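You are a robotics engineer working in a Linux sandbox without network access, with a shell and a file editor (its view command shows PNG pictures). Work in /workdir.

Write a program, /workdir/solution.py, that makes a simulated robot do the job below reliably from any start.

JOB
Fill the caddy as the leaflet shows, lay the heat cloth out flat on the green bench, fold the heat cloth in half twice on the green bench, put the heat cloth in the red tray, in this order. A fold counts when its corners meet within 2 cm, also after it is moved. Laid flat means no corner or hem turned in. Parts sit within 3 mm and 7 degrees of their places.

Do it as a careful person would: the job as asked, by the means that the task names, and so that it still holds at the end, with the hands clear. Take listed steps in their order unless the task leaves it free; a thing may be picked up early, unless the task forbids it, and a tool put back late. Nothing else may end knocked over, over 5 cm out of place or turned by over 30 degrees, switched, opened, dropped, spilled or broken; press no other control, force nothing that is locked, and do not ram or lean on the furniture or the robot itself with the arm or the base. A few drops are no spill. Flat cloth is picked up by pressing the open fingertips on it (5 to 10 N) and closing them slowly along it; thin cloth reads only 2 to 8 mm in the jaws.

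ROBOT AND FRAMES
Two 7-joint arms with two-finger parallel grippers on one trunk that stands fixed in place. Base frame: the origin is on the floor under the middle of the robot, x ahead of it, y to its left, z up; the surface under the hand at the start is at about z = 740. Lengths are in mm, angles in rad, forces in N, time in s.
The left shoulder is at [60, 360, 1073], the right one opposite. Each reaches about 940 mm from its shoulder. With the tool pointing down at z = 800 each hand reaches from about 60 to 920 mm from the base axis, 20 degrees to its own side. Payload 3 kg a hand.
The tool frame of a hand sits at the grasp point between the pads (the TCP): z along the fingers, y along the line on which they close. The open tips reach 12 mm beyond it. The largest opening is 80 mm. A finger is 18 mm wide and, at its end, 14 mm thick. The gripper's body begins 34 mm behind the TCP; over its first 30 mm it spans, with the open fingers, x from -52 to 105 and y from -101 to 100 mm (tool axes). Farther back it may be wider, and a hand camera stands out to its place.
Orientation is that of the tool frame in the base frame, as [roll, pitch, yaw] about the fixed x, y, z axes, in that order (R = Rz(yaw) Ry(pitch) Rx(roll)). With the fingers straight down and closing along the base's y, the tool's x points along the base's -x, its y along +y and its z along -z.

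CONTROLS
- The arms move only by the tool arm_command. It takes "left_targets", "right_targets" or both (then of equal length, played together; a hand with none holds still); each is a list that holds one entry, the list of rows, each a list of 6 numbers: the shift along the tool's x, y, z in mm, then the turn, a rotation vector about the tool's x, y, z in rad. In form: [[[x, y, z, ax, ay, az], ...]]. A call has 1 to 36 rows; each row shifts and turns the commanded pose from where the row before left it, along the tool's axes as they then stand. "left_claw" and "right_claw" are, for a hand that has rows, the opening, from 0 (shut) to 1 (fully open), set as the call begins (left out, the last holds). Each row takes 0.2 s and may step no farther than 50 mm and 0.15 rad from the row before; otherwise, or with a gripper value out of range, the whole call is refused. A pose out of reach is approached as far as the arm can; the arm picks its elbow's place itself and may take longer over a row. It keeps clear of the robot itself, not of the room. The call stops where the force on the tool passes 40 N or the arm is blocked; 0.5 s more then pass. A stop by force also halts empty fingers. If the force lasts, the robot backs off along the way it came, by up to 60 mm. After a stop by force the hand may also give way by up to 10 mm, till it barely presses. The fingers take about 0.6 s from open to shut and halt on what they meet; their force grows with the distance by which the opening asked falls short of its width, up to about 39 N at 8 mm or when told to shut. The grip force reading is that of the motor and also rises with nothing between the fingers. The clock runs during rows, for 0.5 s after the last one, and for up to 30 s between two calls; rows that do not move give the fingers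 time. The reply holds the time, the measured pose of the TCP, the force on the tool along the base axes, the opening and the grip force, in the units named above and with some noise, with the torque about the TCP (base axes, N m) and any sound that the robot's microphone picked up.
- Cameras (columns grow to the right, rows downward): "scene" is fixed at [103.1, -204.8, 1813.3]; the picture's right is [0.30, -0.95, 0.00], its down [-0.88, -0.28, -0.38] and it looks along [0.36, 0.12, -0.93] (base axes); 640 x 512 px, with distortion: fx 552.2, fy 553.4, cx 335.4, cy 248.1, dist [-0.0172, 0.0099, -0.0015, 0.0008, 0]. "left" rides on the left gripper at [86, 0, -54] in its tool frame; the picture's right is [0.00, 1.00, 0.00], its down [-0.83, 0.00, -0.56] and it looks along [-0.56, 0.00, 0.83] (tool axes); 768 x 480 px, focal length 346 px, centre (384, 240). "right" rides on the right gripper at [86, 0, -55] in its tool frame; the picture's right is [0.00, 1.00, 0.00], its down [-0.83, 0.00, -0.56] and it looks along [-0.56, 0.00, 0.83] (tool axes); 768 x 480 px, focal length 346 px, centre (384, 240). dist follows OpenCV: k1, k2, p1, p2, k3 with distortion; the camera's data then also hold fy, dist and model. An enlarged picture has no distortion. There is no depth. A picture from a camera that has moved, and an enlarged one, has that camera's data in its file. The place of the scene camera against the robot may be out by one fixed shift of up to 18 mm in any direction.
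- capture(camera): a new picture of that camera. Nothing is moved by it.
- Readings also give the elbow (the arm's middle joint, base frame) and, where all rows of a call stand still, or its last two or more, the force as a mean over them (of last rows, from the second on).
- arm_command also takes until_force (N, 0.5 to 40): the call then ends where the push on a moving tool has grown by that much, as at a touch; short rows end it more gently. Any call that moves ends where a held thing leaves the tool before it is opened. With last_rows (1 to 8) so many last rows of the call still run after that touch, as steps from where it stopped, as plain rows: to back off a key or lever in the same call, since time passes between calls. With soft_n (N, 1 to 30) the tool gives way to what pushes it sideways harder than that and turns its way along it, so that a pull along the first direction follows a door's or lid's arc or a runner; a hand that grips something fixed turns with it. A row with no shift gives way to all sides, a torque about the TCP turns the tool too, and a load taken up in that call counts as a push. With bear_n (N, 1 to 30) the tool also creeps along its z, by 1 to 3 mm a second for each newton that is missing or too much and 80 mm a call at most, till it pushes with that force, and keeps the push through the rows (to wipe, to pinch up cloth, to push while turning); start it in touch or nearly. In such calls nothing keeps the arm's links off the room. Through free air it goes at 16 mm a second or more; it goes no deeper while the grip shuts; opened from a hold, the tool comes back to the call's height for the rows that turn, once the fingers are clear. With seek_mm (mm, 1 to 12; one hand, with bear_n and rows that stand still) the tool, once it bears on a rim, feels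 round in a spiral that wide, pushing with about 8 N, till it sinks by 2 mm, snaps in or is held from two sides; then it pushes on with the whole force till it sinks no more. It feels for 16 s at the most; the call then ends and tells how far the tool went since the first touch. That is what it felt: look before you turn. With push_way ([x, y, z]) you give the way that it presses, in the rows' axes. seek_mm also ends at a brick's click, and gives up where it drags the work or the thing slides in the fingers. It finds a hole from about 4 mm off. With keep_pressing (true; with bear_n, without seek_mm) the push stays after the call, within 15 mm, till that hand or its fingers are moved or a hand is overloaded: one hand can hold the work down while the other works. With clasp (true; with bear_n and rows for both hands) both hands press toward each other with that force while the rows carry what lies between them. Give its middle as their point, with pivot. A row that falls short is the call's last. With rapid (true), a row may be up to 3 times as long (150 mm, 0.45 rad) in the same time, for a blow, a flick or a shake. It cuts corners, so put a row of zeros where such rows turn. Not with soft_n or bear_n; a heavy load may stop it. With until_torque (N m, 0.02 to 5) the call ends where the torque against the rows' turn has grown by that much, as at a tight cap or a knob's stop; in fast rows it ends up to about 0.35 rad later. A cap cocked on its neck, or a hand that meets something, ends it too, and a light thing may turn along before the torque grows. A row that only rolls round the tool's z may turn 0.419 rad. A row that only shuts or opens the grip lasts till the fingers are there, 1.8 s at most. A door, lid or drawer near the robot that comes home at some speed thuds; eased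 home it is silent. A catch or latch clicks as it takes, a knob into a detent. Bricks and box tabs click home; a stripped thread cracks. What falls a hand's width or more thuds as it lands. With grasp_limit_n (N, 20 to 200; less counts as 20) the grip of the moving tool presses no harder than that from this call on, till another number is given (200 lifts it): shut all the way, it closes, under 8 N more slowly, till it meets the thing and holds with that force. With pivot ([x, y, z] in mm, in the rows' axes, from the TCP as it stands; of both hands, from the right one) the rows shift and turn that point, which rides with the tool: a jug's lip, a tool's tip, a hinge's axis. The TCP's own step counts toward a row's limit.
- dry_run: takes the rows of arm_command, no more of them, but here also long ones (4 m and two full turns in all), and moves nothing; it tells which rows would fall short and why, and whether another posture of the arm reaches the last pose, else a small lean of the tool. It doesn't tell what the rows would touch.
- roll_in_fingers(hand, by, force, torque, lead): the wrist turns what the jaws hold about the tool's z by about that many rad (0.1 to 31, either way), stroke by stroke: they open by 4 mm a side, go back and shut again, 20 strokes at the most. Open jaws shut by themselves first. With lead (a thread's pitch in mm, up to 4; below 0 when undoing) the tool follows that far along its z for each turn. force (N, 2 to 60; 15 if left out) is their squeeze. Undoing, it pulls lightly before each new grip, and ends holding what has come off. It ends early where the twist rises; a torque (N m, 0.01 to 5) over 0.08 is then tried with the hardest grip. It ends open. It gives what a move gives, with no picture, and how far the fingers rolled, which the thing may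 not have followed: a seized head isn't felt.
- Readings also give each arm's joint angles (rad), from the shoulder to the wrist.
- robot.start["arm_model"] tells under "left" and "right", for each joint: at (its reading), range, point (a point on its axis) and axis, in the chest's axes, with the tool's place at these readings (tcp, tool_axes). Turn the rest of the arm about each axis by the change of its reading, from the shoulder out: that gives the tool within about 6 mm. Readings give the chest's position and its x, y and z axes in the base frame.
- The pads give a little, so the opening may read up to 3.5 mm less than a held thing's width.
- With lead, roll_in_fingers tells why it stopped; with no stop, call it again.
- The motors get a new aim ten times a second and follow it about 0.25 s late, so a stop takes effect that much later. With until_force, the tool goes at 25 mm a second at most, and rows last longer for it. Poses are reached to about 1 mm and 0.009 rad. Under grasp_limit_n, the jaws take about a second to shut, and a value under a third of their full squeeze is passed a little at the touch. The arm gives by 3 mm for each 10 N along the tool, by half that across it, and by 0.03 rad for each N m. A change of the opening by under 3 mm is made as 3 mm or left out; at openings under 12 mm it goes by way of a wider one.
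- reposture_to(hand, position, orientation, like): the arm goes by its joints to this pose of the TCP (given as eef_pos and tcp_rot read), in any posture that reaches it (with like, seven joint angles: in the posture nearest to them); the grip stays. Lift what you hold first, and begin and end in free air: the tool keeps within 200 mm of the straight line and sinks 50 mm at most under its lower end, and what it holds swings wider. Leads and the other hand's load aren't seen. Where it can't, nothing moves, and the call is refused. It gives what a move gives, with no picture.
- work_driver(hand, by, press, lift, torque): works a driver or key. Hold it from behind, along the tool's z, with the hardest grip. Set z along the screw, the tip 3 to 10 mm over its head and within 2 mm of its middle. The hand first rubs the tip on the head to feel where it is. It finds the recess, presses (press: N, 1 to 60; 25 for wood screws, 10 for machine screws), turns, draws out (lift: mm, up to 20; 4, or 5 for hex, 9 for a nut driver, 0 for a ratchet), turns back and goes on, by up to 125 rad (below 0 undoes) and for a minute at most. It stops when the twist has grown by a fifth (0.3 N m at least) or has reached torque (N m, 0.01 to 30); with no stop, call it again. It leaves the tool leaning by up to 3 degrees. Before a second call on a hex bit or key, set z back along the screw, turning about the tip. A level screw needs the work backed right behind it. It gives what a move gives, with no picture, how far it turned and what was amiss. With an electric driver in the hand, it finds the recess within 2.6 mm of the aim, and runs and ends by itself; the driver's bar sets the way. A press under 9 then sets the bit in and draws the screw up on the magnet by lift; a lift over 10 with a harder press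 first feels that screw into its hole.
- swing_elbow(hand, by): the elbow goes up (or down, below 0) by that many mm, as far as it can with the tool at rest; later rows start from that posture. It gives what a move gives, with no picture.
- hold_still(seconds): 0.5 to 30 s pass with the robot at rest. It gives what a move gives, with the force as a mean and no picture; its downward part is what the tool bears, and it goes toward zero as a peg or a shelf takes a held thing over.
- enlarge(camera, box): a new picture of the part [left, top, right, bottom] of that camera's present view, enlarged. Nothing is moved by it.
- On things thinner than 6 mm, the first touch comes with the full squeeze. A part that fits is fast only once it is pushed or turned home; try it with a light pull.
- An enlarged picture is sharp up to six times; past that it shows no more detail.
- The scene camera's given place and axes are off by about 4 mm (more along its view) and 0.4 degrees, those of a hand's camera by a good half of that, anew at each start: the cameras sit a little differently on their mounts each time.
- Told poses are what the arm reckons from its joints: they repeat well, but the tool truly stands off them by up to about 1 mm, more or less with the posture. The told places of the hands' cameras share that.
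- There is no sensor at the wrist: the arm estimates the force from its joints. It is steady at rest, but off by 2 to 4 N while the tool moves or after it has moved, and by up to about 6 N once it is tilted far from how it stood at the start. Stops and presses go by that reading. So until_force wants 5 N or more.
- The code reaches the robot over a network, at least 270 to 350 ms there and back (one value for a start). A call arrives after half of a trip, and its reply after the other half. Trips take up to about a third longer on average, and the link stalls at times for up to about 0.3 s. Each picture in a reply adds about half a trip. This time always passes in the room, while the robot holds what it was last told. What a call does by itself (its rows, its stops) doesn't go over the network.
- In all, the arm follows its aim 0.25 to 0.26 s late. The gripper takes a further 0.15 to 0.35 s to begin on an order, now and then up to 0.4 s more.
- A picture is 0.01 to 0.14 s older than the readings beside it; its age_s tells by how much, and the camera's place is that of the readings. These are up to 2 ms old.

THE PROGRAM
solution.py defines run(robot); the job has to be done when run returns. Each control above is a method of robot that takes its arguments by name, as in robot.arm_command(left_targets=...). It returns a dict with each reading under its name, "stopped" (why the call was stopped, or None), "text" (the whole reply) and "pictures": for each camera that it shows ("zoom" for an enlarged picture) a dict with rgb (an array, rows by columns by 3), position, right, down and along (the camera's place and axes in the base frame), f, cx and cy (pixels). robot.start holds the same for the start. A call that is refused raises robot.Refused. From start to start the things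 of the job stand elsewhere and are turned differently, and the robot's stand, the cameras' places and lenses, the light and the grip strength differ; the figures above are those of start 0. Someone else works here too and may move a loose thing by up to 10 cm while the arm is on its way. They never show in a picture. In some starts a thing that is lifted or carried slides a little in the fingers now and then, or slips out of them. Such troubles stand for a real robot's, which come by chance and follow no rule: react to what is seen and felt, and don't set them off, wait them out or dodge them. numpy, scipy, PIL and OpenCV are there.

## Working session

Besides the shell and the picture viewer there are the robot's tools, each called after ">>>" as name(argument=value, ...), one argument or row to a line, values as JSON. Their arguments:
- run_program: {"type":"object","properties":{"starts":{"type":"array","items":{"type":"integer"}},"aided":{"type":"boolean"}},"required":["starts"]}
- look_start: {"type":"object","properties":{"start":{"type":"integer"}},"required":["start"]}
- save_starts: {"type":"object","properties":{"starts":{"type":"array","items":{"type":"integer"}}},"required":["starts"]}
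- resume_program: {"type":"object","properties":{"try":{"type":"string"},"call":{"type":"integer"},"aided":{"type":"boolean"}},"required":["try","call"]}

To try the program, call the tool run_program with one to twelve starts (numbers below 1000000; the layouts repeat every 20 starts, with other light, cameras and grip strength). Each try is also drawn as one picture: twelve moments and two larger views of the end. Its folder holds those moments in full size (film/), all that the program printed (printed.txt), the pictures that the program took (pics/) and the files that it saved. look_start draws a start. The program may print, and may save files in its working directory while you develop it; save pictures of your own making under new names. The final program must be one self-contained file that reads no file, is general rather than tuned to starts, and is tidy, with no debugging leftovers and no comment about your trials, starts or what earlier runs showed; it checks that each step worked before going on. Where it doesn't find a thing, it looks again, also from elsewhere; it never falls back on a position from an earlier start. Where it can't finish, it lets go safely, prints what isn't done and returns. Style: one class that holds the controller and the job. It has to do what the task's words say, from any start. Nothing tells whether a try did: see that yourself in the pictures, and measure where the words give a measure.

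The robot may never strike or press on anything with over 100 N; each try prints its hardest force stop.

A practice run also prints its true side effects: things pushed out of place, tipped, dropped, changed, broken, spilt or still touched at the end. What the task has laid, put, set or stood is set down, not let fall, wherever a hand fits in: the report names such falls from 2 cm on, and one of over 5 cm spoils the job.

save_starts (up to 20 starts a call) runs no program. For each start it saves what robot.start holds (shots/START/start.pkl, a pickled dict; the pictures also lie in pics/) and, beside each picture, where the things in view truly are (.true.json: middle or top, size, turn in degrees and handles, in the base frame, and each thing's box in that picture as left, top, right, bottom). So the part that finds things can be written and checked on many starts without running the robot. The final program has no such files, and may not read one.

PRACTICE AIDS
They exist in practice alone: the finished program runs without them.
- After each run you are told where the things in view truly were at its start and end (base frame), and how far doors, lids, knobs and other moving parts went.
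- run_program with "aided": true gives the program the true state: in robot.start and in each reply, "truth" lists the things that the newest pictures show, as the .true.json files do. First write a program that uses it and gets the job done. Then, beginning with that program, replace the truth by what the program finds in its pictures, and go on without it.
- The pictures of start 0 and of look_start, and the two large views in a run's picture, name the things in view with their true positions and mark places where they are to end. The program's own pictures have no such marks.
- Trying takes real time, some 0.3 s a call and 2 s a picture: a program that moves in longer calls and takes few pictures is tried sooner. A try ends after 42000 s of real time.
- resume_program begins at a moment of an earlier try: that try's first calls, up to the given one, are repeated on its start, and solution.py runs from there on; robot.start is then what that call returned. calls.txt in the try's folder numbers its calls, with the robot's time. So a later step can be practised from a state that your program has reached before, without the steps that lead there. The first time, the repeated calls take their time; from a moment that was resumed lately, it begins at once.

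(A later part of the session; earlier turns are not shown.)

```bash
cd /workdir && cat src/50_caddy.py && cat dev/lab_q.py dev/mq.sh dev/LL.sh
```

```text
    # ------------------------------------------------------------ filling the caddy

    def survey(self, shift=0.0):
        """Views of the whole work area, with the bench, the leaflet, the tray and the caddy found in them."""
        views = [self.look_from((x - shift / 2, y + shift), 1230, pitch) for x, y, pitch in (
            (450, -20, 34), (450, 250, 34), (450, 520, 34), (570, 540, 15), (570, 300, 15), (570, 60, 15))]
        self.cameras['left'].cast = colour_cast(views)
        for view in views:
            view.cast = self.cameras['left'].cast
        self.bench = find_bench(views)
        self.leaflet = find_leaflet(views, self.bench)
        self.tray = find_tray(views, self.bench)
        self.parking['right'][1] = max(self.tray[1] - 60, -480)
        self.caddy, _ = find_caddy(views, self.bench, (220, -250), (900, 720))
        cells = grid((200, -300), (900, 700), 10).reshape(-1, 2)
        self.covered = cells[blend(views, 'bench', at(cells, BENCH))[0] < 0.3]
        return views

    def calibrate_camera(self):
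        """Use the caddy as a target, to learn how the left camera truly sits on its mount."""
        views = []
        for yaw, side, height in ((0, -90, 1040), (0, 50, 930), (-90, 0, 930), (-180, 0, 930)):
            self.reach('left', tool_pose(placed((-25, side), (*self.caddy[:2], yaw)), height, yaw), 930, opening=80)
            views.append(self.look('left', at(self.caddy, CADDY_TOP), 90))
        fit = calibrate(views, self.caddy)
        if fit is None:
            return None
        self.cameras['left'].error, self.caddy = fit
        return dot_colours(views, self.caddy)

    def room_at(self, cells):
        """How far places are from the caddy, the leaflet and the tray."""
        return np.min([gap(box(self.caddy, np.negative(CADDY_HALF), CADDY_HALF), cells),
                       gap(box(self.leaflet, (0, -210), (193, 210)), cells),
                       gap(box(self.tray, (-115, -115), (115, 115)), cells)], 0)

    def find_loose(self, views, names):
        """Find the named parts where they stand on the bench."""
        cells = grid((200, -400), (900, 720), 2.5).reshape(-1, 2)
        cells = cells[(gap(self.bench, cells) < 0) & (self.room_at(cells) > 8)]
        for view in views:
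            mount(view, self.cameras['left'].error)
        self.loose = [Record(name=name, pose=pose, sure=score > 0.5 and not self.failed_at(pose))
                      for name in dict.fromkeys(names)
                      for pose, score in find_parts(views, name, cells, names.count(name)) if score > 0.28]

    def failed_at(self, pose):
        """Whether a close look or a grip has already failed at about this place or tool pose."""
        return any(len(other) == len(pose) and norm((other - pose)[[0, 1, *range(3, len(pose))]]) < 30 for other in self.failures)

    def hole_pose(self, hole):
        return np.append(placed(hole, self.caddy), self.caddy[2])

    def fill_caddy(self):
        """Tubes by the dots at their holes, then the candles, the block and the glue."""
        for shift in (0, 50, -50):
            views = self.survey(shift)
            colours = self.calibrate_camera()
            if colours:
                break
        else:
            raise Unfinished('the caddy was not found')
        places = dict(zip(colours, TUBE_HOLES))
        waiting = [Record(name=name, hole=hole, step=step, failures=0) for name, hole, step in zip(
            TUBE_COLOURS + ('candle', 'candle', 'block', 'glue'),
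            [places[colour] for colour in TUBE_COLOURS] + CANDLE_HOLES + [BLOCK_HOLE, GLUE_HOLE],
            (1, 1, 1, 1, 2, 2, 3, 4))]
        self.find_loose(views, [slot.name for slot in waiting])
        while waiting:
            slot = min(waiting, key=lambda slot: (slot.step, slot.failures // 3))
            if self.seat_part(slot):
                waiting.remove(slot)
                self.seated.append(slot)
                waiting = waiting or self.empty_slots()
                if len(self.loose) >= len(waiting):
                    continue
            slot.failures += 1
            if slot.failures > 8:
                raise Unfinished(f'the {slot.name} part could not be put in the caddy')
            views = self.survey(40 * (slot.failures % 3 - 1))
            self.find_loose(views, [slot.name for slot in waiting])
            if slot in waiting and not any(part.sure for part in self.loose if part.name == slot.name):
                self.right_part(views, slot.name)

    def empty_slots(self):
        """Look down on the caddy, and give back the slots in which no part shows."""
        self.loose, empty = [], self.seated
        for shift in ((0, 0), (-50, 40), (-50, -40)):
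            views = [self.look_from(self.caddy[:2] + shift, 1200, target=at(self.caddy, CADDY_TOP + 50), half=110)]
            empty = [slot for slot in empty if top_shows(views, slot.name, self.hole_pose(slot.hole), HOLE_FLOOR) < 0.3]
            if not empty:
                break
        self.seated = [slot for slot in self.seated if slot not in empty]
        return empty

    def seat_part(self, slot):
        """Take a part to its hole, by way of a free spot on the bench if one grip will not do."""
        parts = [part for part in self.loose if part.name == slot.name]
        if not parts:
            return False
        part = max(parts, key=lambda part: (
            part.sure, clearance(tool_pose(part.pose, 810), 30, self.obstacles(part))[0]))
        plan = self.plan_transfer(part, self.hole_pose(slot.hole), HOLE_FLOOR)
        if plan is None and self.move_aside(part):
            plan = self.plan_transfer(part, self.hole_pose(slot.hole), HOLE_FLOOR)
        if not (plan and self.pick_part(part, plan)):
            return False
        if self.insert_part(part, plan, slot.hole):
            return True
        if self.holds(part):
            self.set_down(part, plan.place[4])
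        return False

    def free_spot(self):
        """A pose on the bench, in easy reach and clear of everything, turned as the caddy is."""
        cells = grid((250, -200), (750, 700), 20).reshape(-1, 2)
        cells = cells[np.abs(norm(cells - SHOULDERS['left'][:2]) - 480) < 100]
        room = np.minimum(KDTree(np.vstack([self.obstacles()[:, :2], self.covered])).query(cells)[0],
                          -gap(self.bench, cells))
        return np.append(cells[(np.minimum(room, 140) - 0.05 * norm(cells - self.caddy[:2])).argmax()], self.caddy[2])

    def plan_transfer(self, part, goal, floor):
        """The best way to take a part to a goal that the arm can follow, or None."""
        for plan in plan_transfers(part.name, part.pose, goal, floor, self.obstacles(part)):
            path = np.vstack([self.way('left', self.pose('left'), plan.pick, 930),
                              self.way('left', plan.pick, plan.place, plan.carry)])
            if self.can_follow({'left': path}):
                return plan
        return None

    def move_aside(self, part):
        """Stand a part on a free spot."""
        plan = self.plan_transfer(part, self.free_spot(), BENCH)
        return bool(plan) and self.pick_part(part, plan) and self.set_down(part, plan.place[4])

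    def pick_part(self, part, plan):
        """Look closely at a standing part and grip it."""
        kind = PARTS[part.name]
        above = raised(plan.pick, max(895, BENCH + kind.height + 65))
        for stand in (above, within_reach('left', above[None] + (0, 0, 30, np.sign(-40 - above[3]) * 50, 0, 0))[0]):
            self.reach('left', stand, 930, 2 * kind.radius + 14)
            pose, sure = fit_part(self.look('left', at(part.pose, BENCH + kind.height / 2), 70), part.name, part.pose)
            self.note('fit', part.name, pose, sure)
            if sure > 0.52:
                yaw = plan.pick[3] + (wrap(pose[2] - plan.pick[3], 90) if kind.square else 0)
                grip = tool_pose(pose[:2] + heading(yaw) * plan.shift, plan.pick[2], yaw, plan.pick[4])
                return self.move({'left': raised(grip, above[2] - 10)}) and self.take(part, grip, at(pose, BENCH))
        self.failures.append(part.pose)
        return False

    def take(self, part, grip, foot):
        """Come down on a part and grip it. Notes where its foot then is in the tool's frame."""
        opening = self.width('left')
        if not self.move({'left': grip}, step=22, rest=1):
            return False
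        self.grip(['left'], 0)
        if not self.holds(part):
            self.grip(['left'], opening)
            return False
        tcp, turn = self.tool('left')
        part.foot = turn.inv().apply(foot - tcp) * (1, 0, 1)
        self.loose = [other for other in self.loose if other is not part]
        return True

    def holds(self, part):
        return abs(self.width('left') - 2 * PARTS[part.name].radius + 1) < 3

    def foot(self, part):
        """Where the foot of the held part is."""
        tcp, turn = self.tool('left')
        return tcp + turn.apply(part.foot)

    def carry(self, part, place, height, pose):
        """Bring the held part over a place. False if it is no longer in the fingers."""
        goal = pose_with(part.foot, at(place, height), pose)
        self.travel('left', goal, goal[2] - height + CARRY)
        return self.holds(part)

    def lower(self, part, place, height, pose):
        """Lower the foot of the held part toward a place and height, till it touches."""
        self.move({'left': pose_with(part.foot, at(place, height), pose)}, step=5, until_force=6)
        self.note('depth', self.foot(part)[2], self.force('left'), self.width('left'))

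    def let_go(self):
        self.grip(['left'], self.width('left') + 5)
        self.move({'left': raised(self.pose('left'), 930)}, step=22)

    def set_down(self, part, pitch, upright=True):
        """Put the held part on a free spot of the bench, with the hand at a pitch."""
        spot, now = self.free_spot(), self.pose('left')
        height = pose_with(part.foot, at(spot, BENCH), tool_pose(spot, 0, 0, pitch))[2]
        poses, room, cost = grip_options(part.name, spot, height, pitch, 0, 40, self.obstacles())
        cost = cost - np.minimum(room, 30) + 0.05 * np.abs(poses[:, 3] - bearing(spot[:2] - SHOULDERS['left'][:2]) + 75)
        for pose in poses[np.argsort(cost)[:np.sum(room > 8)]][::1 if PARTS[part.name].square else 4]:
            if self.can_follow({'left': self.way('left', now, pose, height - BENCH + CARRY)}):
                break
        else:
            raise Unfinished(f'there is no place to set the {part.name} part down')
        if not self.carry(part, spot, BENCH + 30, pose):
            return False
        self.lower(part, spot, BENCH - 10, pose)
        part.pose, part.sure = np.append(self.foot(part)[:2], spot[2]), True
        self.let_go()
        if upright:
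            self.loose.append(part)
        return True

    def right_part(self, views, name):
        """Look for a part that lies on the bench, and stand it up."""
        doubtful = [part for part in self.loose if part.name == name]
        self.loose = [part for part in self.loose if part.name != name]
        cells = grid((200, -250), (900, 720), 3)
        allowed = (gap(self.bench, cells) < 10) & (self.room_at(cells) > 3) & ~heap(views, cells)
        for part in self.loose:
            allowed &= (norm(cells - part.pose[:2]) > 25) | (not part.sure)
        for _ in range(3):
            part = Record(name=name, pose=find_lying(views, name, cells, allowed)[0])
            allowed &= norm(cells - part.pose[:2]) > 45
            for _ in range(3):
                part.pose = self.inspect_lying(name, part.pose)
                if part.pose is None:
                    break
                if self.handle_lying(part):
                    return
        self.loose += doubtful

    def inspect_lying(self, name, rough):
        """The pose of a lying part from close above, or None if it is not there."""
        yaw = bearing(rough[:2] - SHOULDERS['left'][:2])
        view = self.look_from(rough, 1100, yaw=yaw, target=at(rough, BENCH), half=110)
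        cells = grid(rough[:2] - 100, rough[:2] + 100, 1.5)
        pose, score = find_lying([view], name, cells, (self.room_at(cells) > 3) & ~heap([view], cells))
        self.note('lying', name, pose, score)
        return top_forward(view, name, pose) if score > 0.45 else None

    def handle_lying(self, part):
        """Stand a lying part up (then True), or else make room around it."""
        for plan in plan_rightings(part.name, part.pose, self.obstacles()):
            if not self.failed_at(plan.pick) and self.can_follow({'left': self.way('left', self.pose('left'), plan.pick, 960)}):
                self.note('righting', plan)
                if (self.travel('left', raised(plan.pick, 900), 960, 2 * PARTS[part.name].radius + 16)
                        and self.take(part, plan.pick, plan.foot)):
                    return self.set_down(part, plan.pitch, plan.upright) and plan.upright
                self.failures.append(plan.pick)
                self.reset_posture('left')
                return False
        near = [other for other in self.loose if norm(other.pose[:2] - part.pose[:2]) < 150]
        if near:
            self.move_aside(min(near, key=lambda other: norm(other.pose[:2] - part.pose[:2])))
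        return False

    def refit_caddy(self, part):
        """Measure the caddy again, with a part in the hand. False if it was not where it had been."""
        def view_of(half):
            view = self.look('left', at(self.caddy, CADDY_TOP), half)
            hide(view, self.foot(part) + list(product((-17, 17), (-17, 17), (-15, PARTS[part.name].height))))
            return view

        view = view_of(100)
        for slot in self.seated:
            hide(view, part_points(slot.name, self.hole_pose(slot.hole), HOLE_FLOOR))
        pose, share = fit_outline([view], caddy_outline, self.caddy, (6, 4, 2, 1.2), True)
        self.note('caddy', pose - self.caddy, share)
        if share > 0.55:
            self.caddy = pose
            return True
        self.move({'left': within_reach('left', raised([self.pose('left')], 1120))}, rest=1)
        self.caddy, _ = find_caddy([view_of(500)], self.bench, self.caddy[:2] - 240, self.caddy[:2] + 240)
        return False

    def insert_part(self, part, plan, hole):
        """Carry the held part over its hole, aim, and lower it till it stands in it."""
        planned = self.caddy[2]
        for _ in range(3):
            back = heading(plan.place[3]) * min(plan.place[4], 0) * 4  # keeps the caddy in view
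            if not self.carry(part, self.hole_pose(hole)[:2] + back, CARRY, plan.place):
                return False
            if self.refit_caddy(part):
                break
        else:
            return False
        pose = plan.place + (0, 0, 0, wrap(self.caddy[2] - planned), 0, 0)
        place = self.hole_pose(hole)
        if not (self.move({'left': [pose_with(part.foot, at(place, height), pose)
< truncated lines 286-374 >
....0f}')
        j.move({h: P[5]}, step=18, rest=2)
    else:
        j.move({h: P[2:4]}, step=35); j.move({h: P[4:]}, step=18, rest=3)
    q.stack(f'{tag}{sign:+d}'); q.plan = keep
    if bend: j.move({h: q.path[8:] + np.r_[heading(place[2]) * shift, 0, 0, 0, 0]}, step=4, rest=3); q.stack('bent')
def take(q):
    q.press(q.pose); q.job.move({q.hand: q.path[:2]}, step=15)
#!/bin/bash
cd /workdir; cat dev/lab_q.py - > dev/run_lab2.py; cp dev/run_lab2.py /tmp/lab_$(ls runs | tail -1).py; ./build.sh run_lab2
#!/bin/bash
cd /workdir; for d in $(ls runs | tail -${1:-1}); do echo "== $d"; grep -v "\] cloth \|\] end\|\] half" runs/$d/log.txt | sed 's/^\[[0-9]*\] //' | cut -c1-${2:-200}; done
```

```bash
cd /workdir && grep -h "\] pinch" runs/104_*/log.txt | python3 -c "
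import sys,re
for l in sys.stdin:
    v=eval(l.split('pinch',1)[1])
    if any(x[3]<12 for x in v): print(l.strip())
"; grep -H "FOLDED" runs/104_*/log.txt | cut -c6-330; cat dev/ed.py
```

```text
[485] pinch [('left', (755.5), 6.8, 2.9), ('right', (754.7), 2.4, 23.4)]
[486] pinch [('left', (755.5), 6.8, 3.7), ('right', (754.7), 2.4, 24.0)]
[638] pinch [('right', (753.9), 2.4, 29.2), ('left', (755.7), 7.2, 4.8)]
[639] pinch [('right', (753.9), 2.4, 29.1), ('left', (755.7), 7.2, 4.9)]
[808] pinch [('left', (754.3), 2.4, 28.8), ('right', (754.3), 2.0, 3.9)]
[810] pinch [('left', (754.3), 2.4, 29.4), ('right', (754.3), 2.0, 4.6)]
[405] pinch [('right', (755.8), 3.1, 5.7), ('left', (754.1), 2.7, 13.1)]
[406] pinch [('right', (755.8), 3.1, 5.3), ('left', (754.1), 2.7, 13.7)]
[453] pinch [('right', (756.8), 2.3, 33.3), ('left', (754.5), 2.6, 10.9)]
[388] pinch [('right', (755.4), 3.0, 4.3), ('left', (755.5), 2.5, 33.9)]
[389] pinch [('right', (755.4), 3.0, 4.0), ('left', (755.5), 2.5, 33.7)]
[764] pinch [('right', (756.2), 2.5, 37.8), ('left', (756.6), 2.8, 11.9)]
[860] pinch [('right', (756.8), 3.5, 4.9)]
[861] pinch [('right', (756.8), 3.5, 4.7)]
[465] pinch [('left', (755.4), 2.3, 37.4), ('right', (755.4), 2.7, 10.8)]
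[923] pinch [('right', (754.5), 2.1, 43.1), ('left', (756.3), 2.9, 7.9)]
[924] pinch [('right', (754.5), 2.1, 43.4), ('left', (756.3), 2.9, 7.7)]
[734] pinch [('right', (754.6), 2.5, 9.6), ('left', (755.7), 2.5, 23.8)]
[736] pinch [('right', (754.6), 2.5, 9.3), ('left', (755.7), 2.5, 24.5)]
[819] pinch [('left', (754.9), 2.5, 30.8), ('right', (755.8), 8.0, 3.6)]
[820] pinch [('left', (754.9), 2.5, 30.9), ('right', (755.8), 8.0, 4.2)]
104_start154/log.txt:[644] FOLDED 330.0 [168.17 168.82 335.24 339.11] [2.26 3.73 4.83 2.01] [9.0, 7.0, 3.0, 4.0] ('', [4, 8])
104_start154/log.txt:[786] FOLDED 165.0 [164.1  167.09 173.48 187.69] [13.29  9.72  2.55 19.  ] [7.0, 17.0, 17.0, 6.0] ([[0, 0, 2], [-5, -25, 0], [9, -10, 0], [26, 1, 1]], [40])
104_start155/log.txt:[582] FOLDED 330.0 [167.25 167.31 332.86 339.01] [4.41 9.9  4.3  6.01] [6.0, 5.0, 8.0, 9.0] ('', [5, 6])
104_start155/log.txt:[731] FOLDED 165.0 [166.01 169.71 180.88 185.32] [ 7.52  5.74  9.22 14.27] [19.0, 17.0, 33.0, 8.0] ([[0, 0, 7], [4, -10, 1], [14, -2, 2], [14, 1, 5]], [15])
104_start155/log.txt:[797] FOLDED 165.0 [166.72 168.04 172.46 180.89] [ 3.07  3.27  5.13 10.51] [14.0, 17.0, 19.0, 12.0] ([[0, 0, 13], [-3, -3, 6], [4, -8, 7], [8, -7, 10]], [12])
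104_start156/log.txt:[494] FOLDED 330.0 [167.88 168.92 333.39 338.73] [0.93 1.98 6.95 6.43] [7.0, 7.0, 7.0, 4.0] ('', [5, 8])
104_start156/log.txt:[635] FOLDED 165.0 [158.75 163.75 177.08 178.38] [30.33  7.86  4.47  9.48] [19.0, 17.0, 17.0, 5.0] ([[0, 0, 1], [2, -3, 0], [21, -5, 0], [0, -2, 3]], [22])
104_start156/log.txt:[705] FOLDED 165.0 [163.74 169.92 170.12 181.82] [ 5.01 11.11 11.91  4.11] [21.0, 31.0, 12.0, 14.0] ([[0, 0, 5], [0, -6, 4], [4, -27, 7], [-2, -4, 8]], [27])
104_start157/log.txt:[804] FOLDED 330.0 [161.75 168.73 332.09 343.64] [5.76 1.67 4.58 7.08] [4.0, 7.0, 12.0, 4.0] ('', [5, 28])
104_start157/log.txt:[979] FOLDED 165.0 [160.29 169.27 187.34 192.91] [ 1.76  2.32 41.38 17.84] [11.0, 19.0, 8.0, 2.0] ([[0, 0, 1], [-31, -11, 0], [-8, 2, 0], [64, -25, 17]], [98])
104_start159/log.txt:[669] FOLDED 330.0 [169.91 171.29 335.47 336.19] [2.14 4.23 5.64 1.23] [8.0, 10.0, 4.0, 9.0] ('', [4, 5])
104_start159/log.txt:[795] FOLDED 165.0 [158.22 169.72 173.79 193.82] [ 6.35  3.3   3.08 16.35] [19.0, 19.0, 19.0, 8.0] ([[0, 0, 0], [7, 0, 4], [-12, -4, 11], [-17, -14, 2]], [28])
104_start165/log.txt:[716] FOLDED 330.0 [168.47 168.93 309.09 316.44] [ 4.85 65.63 18.45  2.77] [4.0, 29.0, 14.0, 10.0] ('', [5, 37])
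104_start166/log.txt:[596] FOLDED 330.0 [170.01 170.42 333.26 339.64] [ 2.56  1.62  2.22 11.95] [5.0, 10.0, 9.0, 7.0] ('', [7, 13])
104_start166/log.txt:[718] FOLDED 165.0 [167.23 167.27 169.35 175.94] [ 3.02  6.51  4.18 11.88] [7.0, 10.0, 21.0, 4.0] ([[0, 0, 0], [14, 10, 0], [14, 11, 1], [9, 2, 4]], [18])
104_start166/log.txt:[792] FOLDED 165.0 [167.38 169.86 170.06 178.4 ] [ 4.73  4.69  4.8  10.8 ] [8.0, 14.0, 25.0, 9.0] ([[0, 0, 5], [12, -11, 4], [13, -11, 5], [3, -9, 8]], [17])
104_start167/log.txt:[777] FOLDED 330.0 [161.49 171.8  332.39 339.63] [1.84 7.33 7.97 1.29] [10.0, 5.0, 13.0, 8.0] ('', [9, 13])
104_start167/log.txt:[922] FOLDED 165.0 [165.03 166.26 178.39 189.17] [ 8.65  3.73  7.1  11.99] [5.0, 12.0, 8.0, 7.0] ([[0, 0, 0], [10, 7, 5], [-13, 11, 6], [-8, -13, 2]], [27])
104_start167/log.txt:[993] FOLDED 165.0 [166.72 168.92 172.29 181.92] [ 2.12 12.39 10.25  3.73] [14.0, 23.0, 31.0, 19.0] ([[0, 0, 4], [-4, -10, 26], [-9, 11, 31], [-11, 2, 8]], [31])
def edit(p, *pairs):
    p='/workdir/'+(p if '/' in p else 'src/'+p); s=open(p).read()
    for a,b in pairs:
        assert s.count(a)==1,(p,a,s.count(a)); s=s.replace(a,b)
    open(p,'w').write(s)
def between(p, a, b, new):
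    p='/workdir/'+(p if '/' in p else 'src/'+p); s=open(p).read(); i=s.index(a); j=s.index(b,i+1) if b else len(s)
    open(p,'w').write(s[:i]+new+s[j:])
```

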